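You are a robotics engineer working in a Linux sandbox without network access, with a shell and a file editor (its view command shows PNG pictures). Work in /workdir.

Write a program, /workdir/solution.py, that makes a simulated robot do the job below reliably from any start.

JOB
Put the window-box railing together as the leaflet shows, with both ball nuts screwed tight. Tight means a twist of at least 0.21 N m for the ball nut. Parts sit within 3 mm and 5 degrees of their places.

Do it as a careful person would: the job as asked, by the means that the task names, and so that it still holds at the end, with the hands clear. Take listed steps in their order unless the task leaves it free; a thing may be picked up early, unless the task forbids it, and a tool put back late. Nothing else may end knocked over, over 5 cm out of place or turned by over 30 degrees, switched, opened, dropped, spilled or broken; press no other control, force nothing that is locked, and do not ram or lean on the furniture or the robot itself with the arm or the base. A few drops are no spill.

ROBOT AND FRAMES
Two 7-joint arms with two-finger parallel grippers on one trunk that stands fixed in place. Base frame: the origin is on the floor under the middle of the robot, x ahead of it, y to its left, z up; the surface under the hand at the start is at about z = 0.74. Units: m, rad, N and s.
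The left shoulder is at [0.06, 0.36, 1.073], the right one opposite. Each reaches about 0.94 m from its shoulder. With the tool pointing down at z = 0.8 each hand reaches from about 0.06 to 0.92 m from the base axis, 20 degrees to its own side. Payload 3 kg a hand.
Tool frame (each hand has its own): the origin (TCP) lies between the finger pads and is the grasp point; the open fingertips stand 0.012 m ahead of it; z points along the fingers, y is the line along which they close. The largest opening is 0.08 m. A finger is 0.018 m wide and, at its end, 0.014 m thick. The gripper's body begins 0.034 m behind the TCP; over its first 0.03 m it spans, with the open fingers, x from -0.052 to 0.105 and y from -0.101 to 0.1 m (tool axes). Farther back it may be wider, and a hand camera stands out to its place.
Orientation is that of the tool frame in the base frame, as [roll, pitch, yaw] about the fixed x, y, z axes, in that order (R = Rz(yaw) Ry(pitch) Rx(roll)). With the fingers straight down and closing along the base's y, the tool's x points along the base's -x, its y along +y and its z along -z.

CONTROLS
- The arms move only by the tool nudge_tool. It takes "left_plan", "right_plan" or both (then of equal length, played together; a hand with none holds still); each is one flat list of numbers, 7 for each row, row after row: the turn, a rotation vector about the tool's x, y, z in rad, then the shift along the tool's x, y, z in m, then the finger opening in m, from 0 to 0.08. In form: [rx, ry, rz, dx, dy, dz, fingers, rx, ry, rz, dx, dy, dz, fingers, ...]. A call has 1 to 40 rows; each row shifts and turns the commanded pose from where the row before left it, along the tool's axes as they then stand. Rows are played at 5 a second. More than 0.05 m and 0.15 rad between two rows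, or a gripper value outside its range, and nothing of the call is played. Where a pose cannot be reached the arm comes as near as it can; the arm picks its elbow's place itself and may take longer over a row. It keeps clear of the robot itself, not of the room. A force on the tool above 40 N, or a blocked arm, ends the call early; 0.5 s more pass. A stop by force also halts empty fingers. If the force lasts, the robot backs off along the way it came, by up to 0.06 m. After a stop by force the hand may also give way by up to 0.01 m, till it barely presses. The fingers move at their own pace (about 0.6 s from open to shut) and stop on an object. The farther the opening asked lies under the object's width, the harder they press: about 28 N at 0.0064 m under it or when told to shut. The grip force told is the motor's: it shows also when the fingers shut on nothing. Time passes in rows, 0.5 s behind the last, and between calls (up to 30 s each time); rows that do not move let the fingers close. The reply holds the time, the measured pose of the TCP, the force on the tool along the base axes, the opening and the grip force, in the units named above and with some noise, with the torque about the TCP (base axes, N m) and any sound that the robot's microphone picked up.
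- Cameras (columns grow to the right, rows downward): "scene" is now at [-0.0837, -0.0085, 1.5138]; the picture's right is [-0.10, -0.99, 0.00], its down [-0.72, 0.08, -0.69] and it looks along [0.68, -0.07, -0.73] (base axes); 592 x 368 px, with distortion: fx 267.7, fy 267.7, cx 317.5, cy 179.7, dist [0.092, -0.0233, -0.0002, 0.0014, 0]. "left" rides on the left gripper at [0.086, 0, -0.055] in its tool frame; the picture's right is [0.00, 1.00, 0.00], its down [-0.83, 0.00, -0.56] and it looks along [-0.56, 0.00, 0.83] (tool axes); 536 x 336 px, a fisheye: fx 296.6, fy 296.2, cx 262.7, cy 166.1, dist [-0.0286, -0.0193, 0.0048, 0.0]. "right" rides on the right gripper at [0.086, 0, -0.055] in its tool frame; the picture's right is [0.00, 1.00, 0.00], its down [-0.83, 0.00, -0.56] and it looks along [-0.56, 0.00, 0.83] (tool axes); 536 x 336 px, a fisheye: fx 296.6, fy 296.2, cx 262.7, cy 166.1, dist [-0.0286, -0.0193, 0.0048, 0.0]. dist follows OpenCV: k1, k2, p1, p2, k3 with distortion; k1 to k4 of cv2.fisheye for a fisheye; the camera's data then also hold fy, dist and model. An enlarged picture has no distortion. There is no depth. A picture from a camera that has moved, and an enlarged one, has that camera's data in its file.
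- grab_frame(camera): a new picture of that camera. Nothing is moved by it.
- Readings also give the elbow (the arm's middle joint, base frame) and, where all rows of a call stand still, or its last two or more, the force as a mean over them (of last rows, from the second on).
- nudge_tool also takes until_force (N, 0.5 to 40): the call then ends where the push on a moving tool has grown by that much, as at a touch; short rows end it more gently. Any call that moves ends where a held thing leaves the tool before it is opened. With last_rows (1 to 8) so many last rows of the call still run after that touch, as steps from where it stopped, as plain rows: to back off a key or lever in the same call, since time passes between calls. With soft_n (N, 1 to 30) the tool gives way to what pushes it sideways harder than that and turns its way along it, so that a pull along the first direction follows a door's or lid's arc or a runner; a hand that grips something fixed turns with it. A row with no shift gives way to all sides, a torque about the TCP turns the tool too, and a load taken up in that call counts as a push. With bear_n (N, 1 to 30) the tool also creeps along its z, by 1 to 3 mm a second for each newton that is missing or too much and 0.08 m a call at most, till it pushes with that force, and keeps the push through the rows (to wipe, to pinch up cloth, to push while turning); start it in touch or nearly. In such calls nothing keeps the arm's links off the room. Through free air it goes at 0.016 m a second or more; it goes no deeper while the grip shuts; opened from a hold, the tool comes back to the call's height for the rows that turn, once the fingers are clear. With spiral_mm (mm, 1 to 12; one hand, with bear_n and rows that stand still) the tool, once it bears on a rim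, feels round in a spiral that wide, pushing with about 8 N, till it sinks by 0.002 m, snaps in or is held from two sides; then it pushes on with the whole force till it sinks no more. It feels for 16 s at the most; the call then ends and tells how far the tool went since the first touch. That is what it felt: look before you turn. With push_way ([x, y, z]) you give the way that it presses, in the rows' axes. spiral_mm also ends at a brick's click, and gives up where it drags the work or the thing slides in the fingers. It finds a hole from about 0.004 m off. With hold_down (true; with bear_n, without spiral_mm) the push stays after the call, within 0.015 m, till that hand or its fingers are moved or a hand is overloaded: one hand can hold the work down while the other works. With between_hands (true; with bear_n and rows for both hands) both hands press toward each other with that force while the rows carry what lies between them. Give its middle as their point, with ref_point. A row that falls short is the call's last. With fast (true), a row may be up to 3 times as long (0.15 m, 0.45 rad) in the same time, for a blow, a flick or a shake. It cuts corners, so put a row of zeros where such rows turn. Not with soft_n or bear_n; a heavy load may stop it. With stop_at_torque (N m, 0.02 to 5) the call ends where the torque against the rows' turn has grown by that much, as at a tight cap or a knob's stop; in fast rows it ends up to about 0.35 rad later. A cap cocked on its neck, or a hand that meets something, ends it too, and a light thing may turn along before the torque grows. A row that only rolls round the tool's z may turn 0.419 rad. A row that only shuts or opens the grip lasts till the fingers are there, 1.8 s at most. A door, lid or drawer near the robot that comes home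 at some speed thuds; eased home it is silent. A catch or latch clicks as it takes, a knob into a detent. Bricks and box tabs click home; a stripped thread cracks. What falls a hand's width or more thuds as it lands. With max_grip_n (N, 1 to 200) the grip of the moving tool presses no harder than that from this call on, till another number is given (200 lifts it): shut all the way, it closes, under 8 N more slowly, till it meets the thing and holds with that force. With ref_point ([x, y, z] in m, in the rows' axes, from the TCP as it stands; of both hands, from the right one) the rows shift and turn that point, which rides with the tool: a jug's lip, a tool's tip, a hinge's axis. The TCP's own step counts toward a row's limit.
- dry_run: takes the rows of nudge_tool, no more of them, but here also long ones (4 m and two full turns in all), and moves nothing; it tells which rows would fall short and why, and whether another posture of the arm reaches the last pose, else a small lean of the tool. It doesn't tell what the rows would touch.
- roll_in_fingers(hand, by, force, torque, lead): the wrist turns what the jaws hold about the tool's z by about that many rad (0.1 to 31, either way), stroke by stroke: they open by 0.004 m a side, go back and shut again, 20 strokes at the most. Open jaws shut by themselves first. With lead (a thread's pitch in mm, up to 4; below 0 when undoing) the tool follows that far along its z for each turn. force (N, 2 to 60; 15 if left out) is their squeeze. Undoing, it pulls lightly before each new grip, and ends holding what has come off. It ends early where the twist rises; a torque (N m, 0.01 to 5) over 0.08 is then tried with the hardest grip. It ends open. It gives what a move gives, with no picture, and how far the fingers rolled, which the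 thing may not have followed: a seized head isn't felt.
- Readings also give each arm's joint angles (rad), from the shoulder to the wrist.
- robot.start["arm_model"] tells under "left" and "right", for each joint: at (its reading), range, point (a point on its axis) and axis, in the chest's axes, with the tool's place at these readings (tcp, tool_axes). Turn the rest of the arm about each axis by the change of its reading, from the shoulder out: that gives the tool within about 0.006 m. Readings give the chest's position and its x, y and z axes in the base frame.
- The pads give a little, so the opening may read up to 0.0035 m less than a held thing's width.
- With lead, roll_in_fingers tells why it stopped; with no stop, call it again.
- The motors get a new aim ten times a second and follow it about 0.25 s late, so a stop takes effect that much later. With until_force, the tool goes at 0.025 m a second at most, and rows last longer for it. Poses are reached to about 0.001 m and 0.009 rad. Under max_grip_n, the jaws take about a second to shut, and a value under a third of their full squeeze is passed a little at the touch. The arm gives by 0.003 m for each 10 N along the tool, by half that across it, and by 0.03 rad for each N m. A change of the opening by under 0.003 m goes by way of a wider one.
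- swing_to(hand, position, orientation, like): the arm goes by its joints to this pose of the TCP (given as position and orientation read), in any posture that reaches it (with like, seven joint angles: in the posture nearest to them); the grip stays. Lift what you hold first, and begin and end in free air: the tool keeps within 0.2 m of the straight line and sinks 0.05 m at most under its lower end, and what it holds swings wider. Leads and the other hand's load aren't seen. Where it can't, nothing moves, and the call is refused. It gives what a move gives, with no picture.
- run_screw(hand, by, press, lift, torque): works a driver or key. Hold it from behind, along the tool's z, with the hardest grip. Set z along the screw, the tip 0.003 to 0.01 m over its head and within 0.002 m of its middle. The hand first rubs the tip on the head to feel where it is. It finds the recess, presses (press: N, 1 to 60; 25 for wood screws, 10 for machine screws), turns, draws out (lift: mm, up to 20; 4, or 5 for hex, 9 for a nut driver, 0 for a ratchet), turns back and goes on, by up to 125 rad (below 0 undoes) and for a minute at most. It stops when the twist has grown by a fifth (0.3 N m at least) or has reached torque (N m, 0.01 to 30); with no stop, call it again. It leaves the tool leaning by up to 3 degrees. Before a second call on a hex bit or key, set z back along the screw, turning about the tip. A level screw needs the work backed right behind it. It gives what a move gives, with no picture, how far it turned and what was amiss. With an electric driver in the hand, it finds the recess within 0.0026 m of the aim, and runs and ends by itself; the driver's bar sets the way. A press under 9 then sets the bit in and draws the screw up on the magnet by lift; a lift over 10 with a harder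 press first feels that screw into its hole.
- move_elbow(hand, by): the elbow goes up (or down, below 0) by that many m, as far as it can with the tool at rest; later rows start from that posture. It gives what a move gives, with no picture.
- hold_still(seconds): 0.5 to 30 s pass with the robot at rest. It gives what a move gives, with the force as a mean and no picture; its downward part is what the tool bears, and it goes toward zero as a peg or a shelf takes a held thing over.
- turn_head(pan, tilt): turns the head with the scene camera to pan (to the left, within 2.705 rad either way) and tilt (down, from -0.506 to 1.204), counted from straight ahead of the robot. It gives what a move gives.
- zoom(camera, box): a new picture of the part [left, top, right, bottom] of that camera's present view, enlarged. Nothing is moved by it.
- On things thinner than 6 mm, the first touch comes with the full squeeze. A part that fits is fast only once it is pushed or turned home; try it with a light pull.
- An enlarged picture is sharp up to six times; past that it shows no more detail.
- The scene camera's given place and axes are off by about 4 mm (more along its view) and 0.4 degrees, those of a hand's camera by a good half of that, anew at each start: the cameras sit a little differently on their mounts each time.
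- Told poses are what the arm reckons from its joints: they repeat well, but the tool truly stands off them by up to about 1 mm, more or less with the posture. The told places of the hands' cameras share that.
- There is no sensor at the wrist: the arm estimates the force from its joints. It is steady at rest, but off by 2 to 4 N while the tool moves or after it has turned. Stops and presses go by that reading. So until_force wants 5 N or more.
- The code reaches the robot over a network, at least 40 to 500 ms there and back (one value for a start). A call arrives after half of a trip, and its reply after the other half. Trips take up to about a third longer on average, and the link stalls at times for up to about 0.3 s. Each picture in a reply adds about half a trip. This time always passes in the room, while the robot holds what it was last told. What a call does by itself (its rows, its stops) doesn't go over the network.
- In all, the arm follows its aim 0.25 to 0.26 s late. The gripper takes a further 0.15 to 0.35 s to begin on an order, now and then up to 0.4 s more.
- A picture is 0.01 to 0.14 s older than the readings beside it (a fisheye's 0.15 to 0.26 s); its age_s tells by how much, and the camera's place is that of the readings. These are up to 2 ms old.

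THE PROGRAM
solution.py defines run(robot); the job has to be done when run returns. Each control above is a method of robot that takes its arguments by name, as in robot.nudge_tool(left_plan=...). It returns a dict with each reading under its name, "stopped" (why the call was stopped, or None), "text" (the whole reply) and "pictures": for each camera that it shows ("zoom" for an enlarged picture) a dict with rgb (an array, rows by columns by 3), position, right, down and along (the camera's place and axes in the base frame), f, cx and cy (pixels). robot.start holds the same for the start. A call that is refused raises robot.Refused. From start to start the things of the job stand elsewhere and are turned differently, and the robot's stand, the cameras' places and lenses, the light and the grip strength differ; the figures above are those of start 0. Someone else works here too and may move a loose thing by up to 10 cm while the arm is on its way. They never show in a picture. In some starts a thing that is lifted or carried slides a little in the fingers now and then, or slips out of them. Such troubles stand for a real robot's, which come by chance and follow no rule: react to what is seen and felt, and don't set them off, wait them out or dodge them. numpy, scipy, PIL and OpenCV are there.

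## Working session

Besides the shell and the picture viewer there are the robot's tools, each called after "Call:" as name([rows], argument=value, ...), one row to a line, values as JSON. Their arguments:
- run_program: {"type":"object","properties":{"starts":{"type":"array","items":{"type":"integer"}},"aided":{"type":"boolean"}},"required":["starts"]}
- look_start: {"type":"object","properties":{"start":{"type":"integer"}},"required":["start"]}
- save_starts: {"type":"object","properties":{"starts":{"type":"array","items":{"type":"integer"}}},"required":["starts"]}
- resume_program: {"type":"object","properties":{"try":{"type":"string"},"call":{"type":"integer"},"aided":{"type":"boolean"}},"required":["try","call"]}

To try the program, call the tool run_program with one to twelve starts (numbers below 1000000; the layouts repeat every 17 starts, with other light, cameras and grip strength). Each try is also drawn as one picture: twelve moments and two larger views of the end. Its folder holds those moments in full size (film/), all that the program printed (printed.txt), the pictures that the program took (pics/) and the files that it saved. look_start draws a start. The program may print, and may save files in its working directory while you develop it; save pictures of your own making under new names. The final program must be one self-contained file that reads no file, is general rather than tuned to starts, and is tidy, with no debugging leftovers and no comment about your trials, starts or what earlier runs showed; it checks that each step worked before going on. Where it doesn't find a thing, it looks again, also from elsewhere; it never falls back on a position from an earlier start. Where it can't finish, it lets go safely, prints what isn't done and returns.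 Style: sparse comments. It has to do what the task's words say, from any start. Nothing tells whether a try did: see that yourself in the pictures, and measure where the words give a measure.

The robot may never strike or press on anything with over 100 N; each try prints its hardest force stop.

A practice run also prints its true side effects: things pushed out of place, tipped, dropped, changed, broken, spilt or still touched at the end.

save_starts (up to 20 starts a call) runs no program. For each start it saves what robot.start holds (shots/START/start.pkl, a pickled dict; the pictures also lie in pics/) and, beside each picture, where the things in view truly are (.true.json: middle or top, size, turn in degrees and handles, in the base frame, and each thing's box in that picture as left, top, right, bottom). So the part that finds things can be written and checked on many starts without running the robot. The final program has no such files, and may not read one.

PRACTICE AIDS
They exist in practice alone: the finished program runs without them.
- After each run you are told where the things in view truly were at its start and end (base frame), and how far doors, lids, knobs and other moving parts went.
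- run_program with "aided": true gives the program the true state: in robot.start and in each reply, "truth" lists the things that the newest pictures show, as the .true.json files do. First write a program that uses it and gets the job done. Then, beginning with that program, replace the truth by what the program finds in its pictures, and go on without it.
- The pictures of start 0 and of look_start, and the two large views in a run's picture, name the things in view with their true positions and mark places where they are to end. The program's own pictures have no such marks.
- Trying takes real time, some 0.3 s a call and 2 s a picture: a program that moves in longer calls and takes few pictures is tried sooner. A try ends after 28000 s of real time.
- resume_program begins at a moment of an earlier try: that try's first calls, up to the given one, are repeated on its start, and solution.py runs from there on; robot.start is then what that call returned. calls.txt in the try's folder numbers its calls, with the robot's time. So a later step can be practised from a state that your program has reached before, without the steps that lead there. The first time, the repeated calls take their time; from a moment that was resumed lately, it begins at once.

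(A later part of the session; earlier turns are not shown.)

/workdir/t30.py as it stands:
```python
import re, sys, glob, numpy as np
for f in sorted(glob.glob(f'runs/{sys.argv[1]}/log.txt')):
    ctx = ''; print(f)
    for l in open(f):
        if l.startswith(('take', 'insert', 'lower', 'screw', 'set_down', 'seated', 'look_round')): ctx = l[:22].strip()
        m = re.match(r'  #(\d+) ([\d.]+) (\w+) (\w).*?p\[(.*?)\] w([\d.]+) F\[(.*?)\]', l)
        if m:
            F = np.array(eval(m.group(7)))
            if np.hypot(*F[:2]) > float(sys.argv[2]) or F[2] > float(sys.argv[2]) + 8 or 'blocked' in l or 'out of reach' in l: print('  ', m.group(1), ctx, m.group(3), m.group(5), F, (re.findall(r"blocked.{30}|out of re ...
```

Call:
run_program(starts=[74,75,76,77,78,79,80,81,82,83])

```text
start 74: the program ran to its end; ended at 1303 s after 522 calls; force stops 0; side effects: none; picture: runs/045_start74/film.png
truly, at the start (base frame, m): picket middle [0.502, 0.362, 0.848], turned -102.0 degrees; small collar middle [0.425, -0.32, 0.748], turned -37.0 degrees; finial middle [0.426, -0.125, 0.768], turned 11.0 degrees; picket middle [0.553, 0.352, 0.848], turned -102.0 degrees; small collar middle [0.684, -0.222, 0.748], turned 114.0 degrees; finial middle [0.738, -0.385, 0.768], turned 85.0 degrees; picket middle [0.604, 0.341, 0.848], turned -102.0 degrees; small collar middle [0.672, -0.42, 0.748], turned 169.0 degrees; finial middle [0.57, -0.327, 0.768], turned -171.0 degrees; picket middle [0.654, 0.331, 0.848], turned -102.0 degrees; small collar middle [0.48, -0.233, 0.748], turned -22.0 degrees; finial middle [0.711, 0.052, 0.768], turned -94.0 degrees; picket middle [0.705, 0.32, 0.848], turned -102.0 degrees; small collar middle [0.737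, -0.117, 0.748], turned -6.0 degrees; finial middle [0.462, -0.172, 0.768], turned -129.0 degrees; top rail middle [0.402, 0.165, 0.747], turned -96.0 degrees
truly, at the end (base frame, m): picket middle [0.59, -0.062, 0.851], turned -90.0 degrees; small collar middle [0.589, -0.062, 0.794], turned 0.0 degrees; finial middle [0.59, -0.062, 0.958], turned 90.0 degrees; picket middle [0.59, -0.006, 0.851], turned -90.0 degrees; small collar middle [0.589, -0.007, 0.794], turned 0.0 degrees; finial middle [0.589, 0.162, 0.958], turned 180.0 degrees; picket middle [0.59, 0.05, 0.851], turned -90.0 degrees; small collar middle [0.589, 0.049, 0.794], turned 90.0 degrees; finial middle [0.589, 0.106, 0.958], turned -90.0 degrees; picket middle [0.59, 0.106, 0.851], turned -90.0 degrees; small collar middle [0.589, 0.105, 0.794], turned -90.0 degrees; finial middle [0.591, -0.007, 0.958], turned -179.0 degrees; picket middle [0.59, 0.162, 0.851], turned -90.0 degrees; small collar middle [0.589, 0.161, 0.794], turned -90.0 degrees; finial middle [0.591, 0.049, 0.958], turned -90.0 degrees; top rail middle [0.589, 0.049, 0.923], turned -90.0 degrees
The railing is assembled.
calls 522 pictures 85 sim 1303.2 real 2179 cpu 122 rss 447

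start 75: the program ran to its end; ended at 1416 s after 563 calls; force stops 0; side effects: none; picture: runs/045_start75/film.png
truly, at the start (base frame, m): picket middle [0.531, 0.362, 0.848], turned -98.0 degrees; small collar middle [0.736, -0.179, 0.748], turned 55.0 degrees; finial middle [0.489, -0.487, 0.768], turned -25.0 degrees; picket middle [0.582, 0.355, 0.848], turned -98.0 degrees; small collar middle [0.623, -0.453, 0.748], turned 157.0 degrees; finial middle [0.739, -0.242, 0.768], turned 90.0 degrees; picket middle [0.634, 0.347, 0.848], turned -98.0 degrees; small collar middle [0.389, -0.314, 0.748], turned -100.0 degrees; finial middle [0.535, -0.237, 0.768], turned 133.0 degrees; picket middle [0.685, 0.34, 0.848], turned -98.0 degrees; small collar middle [0.743, -0.125, 0.748], turned 56.0 degrees; finial middle [0.727, -0.044, 0.768], turned 163.0 degrees; picket middle [0.737, 0.333, 0.848], turned -98.0 degrees; small collar middle [0.69, -0.505, 0.748], turned -21.0 degrees; finial middle [0.644, -0.341, 0.768], turned 20.0 degrees; top rail middle [0.443, 0.046, 0.747], turned -104.0 degrees
truly, at the end (base frame, m): picket middle [0.589, -0.112, 0.851], turned -90.0 degrees; small collar middle [0.589, 0.112, 0.794], turned 0.0 degrees; finial middle [0.589, -0.112, 0.958], turned -90.0 degrees; picket middle [0.589, 0.112, 0.851], turned 0.0 degrees; small collar middle [0.589, -0.056, 0.794], turned -90.0 degrees; finial middle [0.588, 0.056, 0.958], turned -180.0 degrees; picket middle [0.589, -0.056, 0.851], turned -90.0 degrees; small collar middle [0.589, -0.001, 0.794], turned 0.0 degrees; finial middle [0.588, 0.112, 0.958], turned -180.0 degrees; picket middle [0.589, 0.0, 0.851], turned -90.0 degrees;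 small collar middle [0.589, 0.055, 0.794], turned -90.0 degrees; finial middle [0.589, -0.055, 0.958], turned -90.0 degrees; picket middle [0.589, 0.056, 0.851], turned -90.0 degrees; small collar middle [0.589, -0.113, 0.794], turned 90.0 degrees; finial middle [0.589, 0.0, 0.958], turned 90.0 degrees; top rail middle [0.589, -0.001, 0.923], turned -90.0 degrees
The railing is assembled.
#73:the grasp missed a post collar; #173:a picket slipped out of the fingers; #537:finial x2; calls 563 pictures 93 sim 1416.3 real 2318 cpu 186 rss 450

start 76: the program ran to its end; ended at 1576 s after 608 calls; force stops 0; side effects: none; picture: runs/045_start76/film.png
truly, at the start (base frame, m): picket middle [0.615, 0.232, 0.848], turned -88.0 degrees; small collar middle [0.715, -0.474, 0.748], turned 98.0 degrees; finial middle [0.438, -0.457, 0.768], turned 153.0 degrees; picket middle [0.667, 0.234, 0.848], turned -88.0 degrees; small collar middle [0.661, -0.502, 0.748], turned -77.0 degrees; finial middle [0.445, -0.234, 0.768], turned -22.0 degrees; picket middle [0.719, 0.235, 0.848], turned -88.0 degrees; small collar middle [0.43, -0.059, 0.748], turned -154.0 degrees; finial middle [0.848, -0.142, 0.768], turned 127.0 degrees; picket middle [0.771, 0.237, 0.848], turned -88.0 degrees; small collar middle [0.684, -0.547, 0.748], turned 97.0 degrees; finial middle [0.444, -0.355, 0.768], turned 46.0 degrees; picket middle [0.823, 0.238, 0.848], turned -88.0 degrees; small collar middle [0.781, -0.448, 0.748], turned 34.0 degrees; finial middle [0.746, -0.128, 0.768], turned 4.0 degrees; top rail middle [0.5, -0.04, 0.747], turned -88.0 degrees
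truly, at the end (base frame, m): picket middle [0.64, -0.213, 0.852], turned 90.0 degrees; small collar middle [0.64, 0.011, 0.794], turned 180.0 degrees; finial middle [0.64, -0.1, 0.958], turned -180.0 degrees; picket middle [0.64, 0.012, 0.851], turned 0.0 degrees; small collar middle [0.64, -0.1, 0.794], turned 90.0 degrees; finial middle [0.64, -0.156, 0.958], turned 0.0 degrees; picket middle [0.64, -0.044, 0.851], turned -90.0 degrees; small collar middle [0.64, -0.213, 0.794], turned 180.0 degrees; finial middle [0.641, 0.012, 0.958], turned 90.0 degrees; picket middle [0.64, -0.1, 0.851], turned -90.0 degrees; small collar middle [0.64, -0.157, 0.794], turned 0.0 degrees; finial middle [0.64, -0.214, 0.958], turned 0.0 degrees; picket middle [0.64, -0.156, 0.851], turned -90.0 degrees; small collar middle [0.64, -0.045, 0.794], turned 0.0 degrees; finial middle [0.641, -0.045, 0.958], turned -90.0 degrees; top rail middle [0.64, -0.101, 0.923], turned -90.0 degrees
The railing is assembled.
#85:back 0.026 post collar; #275:a picket collar slipped out of the fingers; #290:a picket collar slipped out of the fingers; carry:picket collar(fallen); carry:picket collar(fallen); carry:picket collar(fallen); #399:a picket collar slipped out of the fingers; calls 608 pictures 106 sim 1576.1 real 2483 cpu 169 rss 449

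start 77: the program ran to its end; ended at 413 s after 174 calls; force stops 0; side effects: none; picture: runs/045_start77/film.png
truly, at the start (base frame, m): picket middle [0.511, 0.34, 0.848], turned -98.0 degrees; small collar middle [0.741, 0.038, 0.748], turned 35.0 degrees; finial middle [0.506, -0.315, 0.768], turned 20.0 degrees; picket middle [0.562, 0.333, 0.848], turned -98.0 degrees; small collar middle [0.698, -0.247, 0.748], turned -107.0 degrees; finial middle [0.648, -0.296, 0.768], turned 174.0 degrees; picket middle [0.614, 0.325, 0.848], turned -98.0 degrees; small collar middle [0.582, -0.401, 0.748], turned -1.0 degrees; finial middle [0.435, -0.002, 0.768], turned 85.0 degrees; picket middle [0.665, 0.317, 0.848], turned -98.0 degrees; small collar middle [0.457, -0.253, 0.748], turned -69.0 degrees; finial middle [0.748, -0.247, 0.768], turned 178.0 degrees; picket middle [0.717, 0.31, 0.848], turned -98.0 degrees; small collar middle [0.795, 0.042, 0.748], turned 54.0 degrees; finial middle [0.772, -0.442, 0.768], turned -63.0 degrees; top rail middle [0.498, -0.007, 0.747], turned 85.0 degrees
truly, at the end (base frame, m): picket middle [0.511, 0.34, 0.848], turned -98.0 degrees; small collar middle [0.568, 0.095, 0.748], turned -180.0 degrees; finial middle [0.506, -0.315, 0.768], turned 20.0 degrees; picket middle [0.562, 0.333, 0.848], turned -98.0 degrees; small collar middle [0.698, -0.247, 0.748], turned -107.0 degrees; finial middle [0.648, -0.296, 0.768], turned 174.0 degrees; picket middle [0.614, 0.325, 0.848], turned -98.0 degrees; small collar middle [0.582, -0.401, 0.748], turned -1.0 degrees; finial middle [0.435, -0.002, 0.768], turned 85.0 degrees; picket middle [0.665, 0.317, 0.848], turned -98.0 degrees; small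 collar middle [0.457, -0.253, 0.748], turned -69.0 degrees; finial middle [0.493, 0.237, 0.768], turned 180.0 degrees; picket middle [0.717, 0.31, 0.848], turned -98.0 degrees; small collar middle [0.546, -0.116, 0.748], turned 90.0 degrees; finial middle [0.772, -0.442, 0.768], turned -63.0 degrees; top rail middle [0.498, -0.007, 0.747], turned 85.0 degrees
s, q - self.zero):
                                                          ~~^~~~~~~~~~~
TypeError: unsupported operand type(s) for -: 'NoneType' and 'float'

#75:a post collar slipped out of the fingers; #101:back 0.024 post collar; calls 174 pictures 32 sim 412.5 real 619 cpu 93 rss 447

start 78: the program ran to its end; ended at 1714 s after 678 calls; force stops 0; side effects: none; picture: runs/045_start78/film.png
truly, at the start (base frame, m): picket middle [0.524, 0.306, 0.848], turned -95.0 degrees; small collar middle [0.446, -0.186, 0.748], turned -100.0 degrees; finial middle [0.592, -0.439, 0.768], turned 172.0 degrees; picket middle [0.576, 0.301, 0.848], turned -95.0 degrees; small collar middle [0.665, -0.377, 0.748], turned 32.0 degrees; finial middle [0.735, -0.256, 0.768], turned 129.0 degrees; picket middle [0.628, 0.296, 0.848], turned -95.0 degrees; small collar middle [0.511, -0.283, 0.748], turned -43.0 degrees; finial middle [0.734, -0.458, 0.768], turned -8.0 degrees; picket middle [0.68, 0.292, 0.848], turned -95.0 degrees; small collar middle [0.517, -0.345, 0.748], turned 66.0 degrees; finial middle [0.583, -0.532, 0.768], turned -60.0 degrees; picket middle [0.731, 0.287, 0.848], turned -95.0 degrees; small collar middle [0.585, -0.295, 0.748], turned -106.0 degrees; finial middle [0.735, -0.083, 0.768], turned -112.0 degrees; top rail middle [0.527, -0.045, 0.747], turned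 95.0 degrees
truly, at the end (base frame, m): picket middle [0.64, 0.113, 0.851], turned 0.0 degrees; small collar middle [0.64, -0.054, 0.794], turned -90.0 degrees; finial middle [0.642, -0.054, 0.958], turned -90.0 degrees; picket middle [0.64, 0.057, 0.851], turned -90.0 degrees; small collar middle [0.64, 0.057, 0.794], turned 90.0 degrees; finial middle [0.64, 0.003, 0.958], turned 90.0 degrees; picket middle [0.641, -0.055, 0.852], turned -90.0 degrees; small collar middle [0.64, -0.111, 0.794], turned 0.0 degrees; finial middle [0.641, -0.111, 0.958], turned 1.0 degrees; picket middle [0.64, 0.001, 0.852], turned 0.0 degrees; small collar middle [0.64, 0.001, 0.794], turned 90.0 degrees; finial middle [0.64, 0.114, 0.958], turned 0.0 degrees; picket middle [0.641, -0.111, 0.851], turned -90.0 degrees; small collar middle [0.64, 0.113, 0.794], turned -91.0 degrees; finial middle [0.641, 0.058, 0.958], turned -90.0 degrees; top rail middle [0.64, 0.002, 0.923], turned 90.0 degrees
The railing is assembled.
#76:the grasp missed a post collar; #283:a picket collar slipped out of the fingers; #324:a picket collar slipped out of the fingers; #529:a finial slipped out of the fingers; carry:finial(fallen); #621:a finial slipped out of the fingers; carry:finial(fallen); carry:finial(fallen); calls 678 pictures 112 sim 1713.8 real 2672 cpu 192 rss 449

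start 79: the program ran to its end; ended at 1260 s after 503 calls; force stops 0; side effects: none; picture: runs/045_start79/film.png
truly, at the start (base frame, m): picket middle [0.465, 0.371, 0.848], turned -105.0 degrees; small collar middle [0.504, -0.468, 0.748], turned 157.0 degrees; finial middle [0.586, -0.327, 0.768], turned 1.0 degrees; picket middle [0.516, 0.357, 0.848], turned -105.0 degrees; small collar middle [0.388, -0.082, 0.748], turned -27.0 degrees; finial middle [0.409, -0.371, 0.768], turned 23.0 degrees; picket middle [0.566, 0.344, 0.848], turned -105.0 degrees; small collar middle [0.562, -0.445, 0.748], turned -85.0 degrees; finial middle [0.559, -0.274, 0.768], turned -46.0 degrees; picket middle [0.616, 0.331, 0.848], turned -105.0 degrees; small collar middle [0.715, -0.255, 0.748], turned -169.0 degrees; finial middle [0.391, -0.449, 0.768], turned -21.0 degrees; picket middle [0.666, 0.318, 0.848], turned -105.0 degrees; small collar middle [0.501, 0.002, 0.748], turned 90.0 degrees; finial middle [0.526, -0.389, 0.768], turned 156.0 degrees; top rail middle [0.451, 0.002, 0.747], turned -92.0 degrees
truly, at the end (base frame, m): picket middle [0.591, -0.112, 0.851], turned -90.0 degrees; small collar middle [0.59, 0.055, 0.794], turned 0.0 degrees; finial middle [0.589, 0.056, 0.958], turned 0.0 degrees; picket middle [0.59, -0.057, 0.851], turned -90.0 degrees; small collar middle [0.59, -0.112, 0.794], turned 0.0 degrees; finial middle [0.591, -0.113, 0.958], turned 0.0 degrees; picket middle [0.59, 0.0, 0.851], turned -90.0 degrees; small collar middle [0.59, -0.001, 0.794], turned -180.0 degrees; finial middle [0.59, 0.112, 0.958], turned 0.0 degrees; picket middle [0.59, 0.056, 0.851], turned -90.0 degrees; small collar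 middle [0.589, 0.111, 0.794], turned 90.0 degrees; finial middle [0.59, 0.0, 0.958], turned 0.0 degrees; picket middle [0.59, 0.112, 0.851], turned -90.0 degrees; small collar middle [0.59, -0.057, 0.794], turned 90.0 degrees; finial middle [0.59, -0.057, 0.958], turned 180.0 degrees; top rail middle [0.59, -0.001, 0.923], turned -90.0 degrees
The railing is assembled.
#104:back 0.040 post collar; calls 503 pictures 85 sim 1260.3 real 2220 cpu 134 rss 449

start 80: the program ran to its end; ended at 1478 s after 541 calls; force stops 0; side effects: none; picture: runs/045_start80/film.png
truly, at the start (base frame, m): picket middle [0.67, 0.296, 0.848], turned -110.0 degrees; small collar middle [0.485, -0.064, 0.748], turned 11.0 degrees; finial middle [0.82, -0.256, 0.768], turned 62.0 degrees; picket middle [0.719, 0.279, 0.848], turned -110.0 degrees; small collar middle [0.862, -0.402, 0.748], turned 58.0 degrees; finial middle [0.542, -0.53, 0.768], turned 87.0 degrees; picket middle [0.768, 0.261, 0.848], turned -110.0 degrees; small collar middle [0.758, -0.49, 0.748], turned 86.0 degrees; finial middle [0.58, -0.268, 0.768], turned -115.0 degrees; picket middle [0.817, 0.243, 0.848], turned -110.0 degrees; small collar middle [0.792, -0.052, 0.748], turned -92.0 degrees; finial middle [0.533, -0.274, 0.768], turned 52.0 degrees; picket middle [0.865, 0.225, 0.848], turned -110.0 degrees; small collar middle [0.86, 0.006, 0.748], turned 48.0 degrees; finial middle [0.641, -0.309, 0.768], turned -78.0 degrees; top rail middle [0.547, -0.042, 0.747], turned -91.0 degrees
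truly, at the end (base frame, m): picket middle [0.688, -0.163, 0.851], turned 90.0 degrees; small collar middle [0.688, -0.162, 0.794], turned 0.0 degrees; finial middle [0.688, -0.162, 0.958], turned -90.0 degrees; picket middle [0.688, -0.107, 0.851], turned -90.0 degrees; small collar middle [0.688, -0.107, 0.794], turned 90.0 degrees; finial middle [0.687, -0.106, 0.958], turned 180.0 degrees; picket middle [0.688, -0.051, 0.851], turned -90.0 degrees; small collar middle [0.688, -0.05, 0.794], turned 180.0 degrees; finial middle [0.689, 0.006, 0.958], turned 180.0 degrees; picket middle [0.689, 0.006, 0.851], turned -90.0 degrees; small collar middle [0.688, 0.005, 0.794], turned -90.0 degrees; finial middle [0.688, -0.05, 0.958], turned 180.0 degrees; picket middle [0.689, 0.062, 0.851], turned -90.0 degrees; small collar middle [0.688, 0.062, 0.794], turned 0.0 degrees; finial middle [0.688, 0.062, 0.958], turned -91.0 degrees; top rail middle [0.688, -0.051, 0.923], turned -90.0 degrees
The railing is assembled.
calls 541 pictures 87 sim 1477.8 real 2335 cpu 124 rss 449

start 81: the program ran to its end; ended at 1431 s after 586 calls; force stops 2, the hardest at 40 N; side effects: none; picture: runs/045_start81/film.png
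truly, at the start (base frame, m): picket middle [0.574, 0.244, 0.848], turned -68.0 degrees; small collar middle [0.436, -0.079, 0.748], turned -112.0 degrees; finial middle [0.651, -0.451, 0.768], turned -25.0 degrees; picket middle [0.622, 0.264, 0.848], turned -68.0 degrees; small collar middle [0.638, -0.34, 0.748], turned -59.0 degrees; finial middle [0.406, -0.345, 0.768], turned 48.0 degrees; picket middle [0.67, 0.284, 0.848], turned -68.0 degrees; small collar middle [0.474, -0.166, 0.748], turned -94.0 degrees; finial middle [0.439, -0.297, 0.768], turned -6.0 degrees; picket middle [0.718, 0.304, 0.848], turned -68.0 degrees; small collar middle [0.573, -0.314, 0.748], turned 162.0 degrees; finial middle [0.75, -0.028, 0.768], turned -95.0 degrees; picket middle [0.767, 0.324, 0.848], turned -68.0 degrees; small collar middle [0.708, -0.424, 0.748], turned -18.0 degrees; finial middle [0.739, -0.538, 0.768], turned 61.0 degrees; top rail middle [0.691, -0.047, 0.747], turned -90.0 degrees
truly, at the end (base frame, m): picket middle [0.59, 0.062, 0.851], turned 0.0 degrees; small collar middle [0.589, -0.162, 0.794], turned 180.0 degrees; finial middle [0.591, -0.05, 0.958], turned 0.0 degrees; picket middle [0.59, 0.006, 0.851], turned -90.0 degrees; small collar middle [0.59, 0.061, 0.794], turned 0.0 degrees; finial middle [0.59, -0.162, 0.958], turned 0.0 degrees; picket middle [0.59, -0.05, 0.851], turned -90.0 degrees; small collar middle [0.589, -0.106, 0.794], turned -90.0 degrees; finial middle [0.591, 0.006, 0.958], turned 0.0 degrees; picket middle [0.59, -0.106, 0.851], turned -90.0 degrees; small collar middle [0.59, -0.05, 0.794], turned 90.0 degrees; finial middle [0.591, -0.106, 0.958], turned 0.0 degrees; picket middle [0.59, -0.162, 0.851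], turned -90.0 degrees; small collar middle [0.59, 0.006, 0.794], turned 90.0 degrees; finial middle [0.59, 0.063, 0.958], turned 90.0 degrees; top rail middle [0.589, -0.051, 0.923], turned -90.0 degrees
The railing is assembled.
#87:post collar x2; draw[-0.   -0.06  0.  ]; #365:a picket collar slipped out of the fingers; #557:a finial slipped out of the fingers; calls 586 pictures 97 sim 1431.3 real 2359 cpu 158 rss 449

start 82: the program ran to its end; ended at 1406 s after 556 calls; force stops 0; side effects: none; picture: runs/045_start82/film.png
truly, at the start (base frame, m): picket middle [0.449, 0.34, 0.848], turned -96.0 degrees; small collar middle [0.39, -0.213, 0.748], turned -84.0 degrees; finial middle [0.44, -0.244, 0.768], turned 153.0 degrees; picket middle [0.501, 0.334, 0.848], turned -96.0 degrees; small collar middle [0.698, -0.051, 0.748], turned -153.0 degrees; finial middle [0.617, -0.315, 0.768], turned -162.0 degrees; picket middle [0.552, 0.329, 0.848], turned -96.0 degrees; small collar middle [0.408, -0.029, 0.748], turned 57.0 degrees; finial middle [0.452, -0.147, 0.768], turned 14.0 degrees; picket middle [0.604, 0.323, 0.848], turned -96.0 degrees; small collar middle [0.508, -0.234, 0.748], turned 126.0 degrees; finial middle [0.653, -0.435, 0.768], turned -142.0 degrees; picket middle [0.656, 0.317, 0.848], turned -96.0 degrees; small collar middle [0.433, 0.033, 0.748], turned -141.0 degrees; finial middle [0.68, 0.027, 0.768], turned 177.0 degrees; top rail middle [0.498, 0.019, 0.747], turned 90.0 degrees
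truly, at the end (base frame, m): picket middle [0.59, -0.112, 0.851], turned -90.0 degrees; small collar middle [0.589, 0.055, 0.794], turned 0.0 degrees; finial middle [0.589, -0.055, 0.958], turned -180.0 degrees; picket middle [0.59, -0.056, 0.851], turned -90.0 degrees; small collar middle [0.589, 0.001, 0.794], turned 90.0 degrees; finial middle [0.588, 0.057, 0.958], turned -90.0 degrees; picket middle [0.589, 0.0, 0.851], turned -90.0 degrees; small collar middle [0.589, -0.056, 0.794], turned 0.0 degrees; finial middle [0.589, 0.001, 0.958], turned 91.0 degrees; picket middle [0.589, 0.056, 0.851], turned -90.0 degrees; small collar middle [0.588, 0.112, 0.794], turned 90.0 degrees; finial middle [0.591, -0.111, 0.958], turned -179.0 degrees; picket middle [0.589, 0.112, 0.851], turned -90.0 degrees; small collar middle [0.59, -0.112, 0.794], turned -180.0 degrees; finial middle [0.589, 0.112, 0.958], turned 90.0 degrees; top rail middle [0.589, -0.001, 0.923], turned 90.0 degrees
The railing is assembled.
calls 556 pictures 88 sim 1406.3 real 2332 cpu 173 rss 448

start 83: the program ran to its end; ended at 1452 s after 536 calls; force stops 0; side effects: none; picture: runs/045_start83/film.png
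truly, at the start (base frame, m): picket middle [0.587, 0.311, 0.848], turned -91.0 degrees; small collar middle [0.579, -0.421, 0.748], turned 86.0 degrees; finial middle [0.768, -0.257, 0.768], turned -69.0 degrees; picket middle [0.639, 0.31, 0.848], turned -91.0 degrees; small collar middle [0.629, -0.234, 0.748], turned -93.0 degrees; finial middle [0.582, -0.289, 0.768], turned 179.0 degrees; picket middle [0.691, 0.309, 0.848], turned -91.0 degrees; small collar middle [0.742, -0.362, 0.748], turned -19.0 degrees; finial middle [0.487, -0.213, 0.768], turned -153.0 degrees; picket middle [0.743, 0.309, 0.848], turned -91.0 degrees; small collar middle [0.865, -0.38, 0.748], turned -109.0 degrees; finial middle [0.833, -0.041, 0.768], turned -32.0 degrees; picket middle [0.795, 0.308, 0.848], turned -91.0 degrees; small collar middle [0.791, -0.176, 0.748], turned -162.0 degrees; finial middle [0.732, -0.446, 0.768], turned 118.0 degrees; top rail middle [0.534, 0.051, 0.747], turned -96.0 degrees
truly, at the end (base frame, m): picket middle [0.69, 0.111, 0.851], turned 0.0 degrees; small collar middle [0.69, -0.057, 0.794], turned -90.0 degrees; finial middle [0.691, 0.111, 0.958], turned -180.0 degrees; picket middle [0.69, 0.055, 0.852], turned -90.0 degrees; small collar middle [0.69, 0.111, 0.794], turned -90.0 degrees; finial middle [0.69, -0.057, 0.958], turned -180.0 degrees; picket middle [0.69, -0.001, 0.851], turned -90.0 degrees; small collar middle [0.69, 0.055, 0.794], turned 0.0 degrees; finial middle [0.69, -0.002, 0.958], turned -90.0 degrees; picket middle [0.69, -0.057, 0.851], turned -90.0 degrees; small collar middle [0.69, -0.001, 0.794], turned -90.0 degrees; finial middle [0.691, 0.055, 0.958], turned -90.0 degrees; picket middle [0.69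, -0.113, 0.851], turned -90.0 degrees; small collar middle [0.689, -0.113, 0.794], turned 90.0 degrees; finial middle [0.689, -0.113, 0.958], turned 90.0 degrees; top rail middle [0.691, -0.002, 0.923], turned -90.0 degrees
The railing is assembled.
calls 536 pictures 88 sim 1452.1 real 2298 cpu 145 rss 450
```

```bash
cd /workdir && tail -32 runs/045_start77/log.txt | cut -c1-220; grep -n "STOPPED" runs/045_start81/log.txt | cut -c1-200 | grep -v "push\|twist\|torque" | head -20
```

```text
    return self.make_reachable(parts, self.handy)
           ~~~~~~~~~~~~~~~~~~~^^^^^^^^^^^^^^^^^^^
  File "solution.py", line 1712, in make_reachable
    if any(self.bring_forward(part, suits) for part in parts):
       ~~~^^^^^^^^^^^^^^^^^^^^^^^^^^^^^^^^^^^^^^^^^^^^^^^^^^^
  File "solution.py", line 1712, in <genexpr>
    if any(self.bring_forward(part, suits) for part in parts):
           ~~~~~~~~~~~~~~~~~~^^^^^^^^^^^^^
  File "solution.py", line 1702, in bring_forward
    return self.relay(shifting_moves(self.arms, part), suits) or self.drag(part)
           ~~~~~~~~~~^^^^^^^^^^^^^^^^^^^^^^^^^^^^^^^^^^^^^^^^
  File "solution.py", line 1626, in relay
    moves = self.easiest(moves, dots, np.inf, 0.3)[:4]
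            ~~~~~~~~~~~~^^^^^^^^^^^^^^^^^^^^^^^^^^
  File "solution.py", line 1618, in easiest
    return easiest(moves, dots, *bounds)
  File "solution.py", line 990, in easiest
    way_out = way_up(move.arm, over, move.arm.solve(over), 1.04, hand_boxes(opening), dots)
  File "solution.py", line 1012, in way_up
    enough = min(0.004, gap(arm, q, boxes, dots) - 0.001)
                        ~~~^^^^^^^^^^^^^^^^^^^^^
  File "solution.py", line 811, in gap
    T, capsules = arm.links(q)
                  ~~~~~~~~~^^^
  File "solution.py", line 673, in links
    T, points, axes = self.forward(q)
                      ~~~~~~~~~~~~^^^
  File "solution.py", line 641, in forward
    for point, axis, angle in zip(self.points, self.axes, q - self.zero):
                                                          ~~^~~~~~~~~~~
TypeError: unsupported operand type(s) for -: 'NoneType' and 'float'

70:     STOPPED stopped in row 10 (right hand): the force on the tool changed by as much as was asked; the commanded pose now lies on the row's line, as far along as the tool got
72:     STOPPED stopped in row 4 (right hand): the force on the tool changed by as much as was asked; the commanded pose now lies on the row's line, as far along as the tool got
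85:     STOPPED stopped in row 11 (right hand): the force on the tool changed by as much as was asked; the commanded pose now lies on the row's line, as far along as the tool got
111:     STOPPED stopped in row 10 (right hand): the force on the tool changed by as much as was asked; the commanded pose now lies on the row's line, as far along as the tool got
134:     STOPPED stopped in row 9 (left hand): the force on the tool changed by as much as was asked; the commanded pose now lies on the row's line, as far along as the tool got
136:     STOPPED stopped in row 6 (left hand): the force on the tool passed its limit at 40 N (the readings are from after the stop); the commanded pose is now the measured one
163:     STOPPED stopped in row 9 (right hand): the force on the tool passed its limit at 40 N (the readings are from after the stop); the commanded pose is now the measured one
186:     STOPPED stopped in row 9 (left hand): the force on the tool changed by as much as was asked; the commanded pose now lies on the row's line, as far along as the tool got
425:     STOPPED stopped in row 9 (right hand): the force on the tool changed by as much as was asked; the commanded pose now lies on the row's line, as far along as the tool got
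440:     STOPPED stopped in row 1 (right hand): the held thing left the tool; the commanded pose is now the measured one
693:     STOPPED stopped in row 22 (right hand): the held thing left the tool; the commanded pose is now the measured one
```

```bash
cd /workdir && python3 t30.py 045 7.5 | cut -c1-220 | head -60; cat lg.py
```

```text
import sys, re
f, a, b = sys.argv[1], int(sys.argv[2]), int(sys.argv[3]); n = 0; ref = 0
for l in open(f'/workdir/runs/{f}/log.txt'):
    m = re.match(r'  #(\d+)', l)
    if m: n = int(m.group(1))
    if a <= n <= b:
        if 'REFUSED' in l:
            ref += 1
            if ref > 1: continue
        elif m and 'nudge' not in l: ref = 0
        if l.startswith(('     STOPPED', 'STATE')) or (l.startswith('     truth') and 't' not in sys.argv[4:]): continue
        if m and 'q' in sys.argv[4:] and not ('stopped' in l or 'heard' in l or 'REFUSED' in l): continue
        l = re.sub(r' M\[.*?\]', '', l) if 'm' not in sys.argv[4:] else l
        l = re.sub(r"stopped in row (\d+) \(\w+ hand\): (.{25}).*", r'STOP\1 \2', l).replace("'until_force': ", 'uf').replace("'max_grip_n': ", 'g').replace(', ', ',').replace('nudge ', '').replace('np.float64', '')
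        print(re.sub(r' +', ' ', l.strip())[:190])
```

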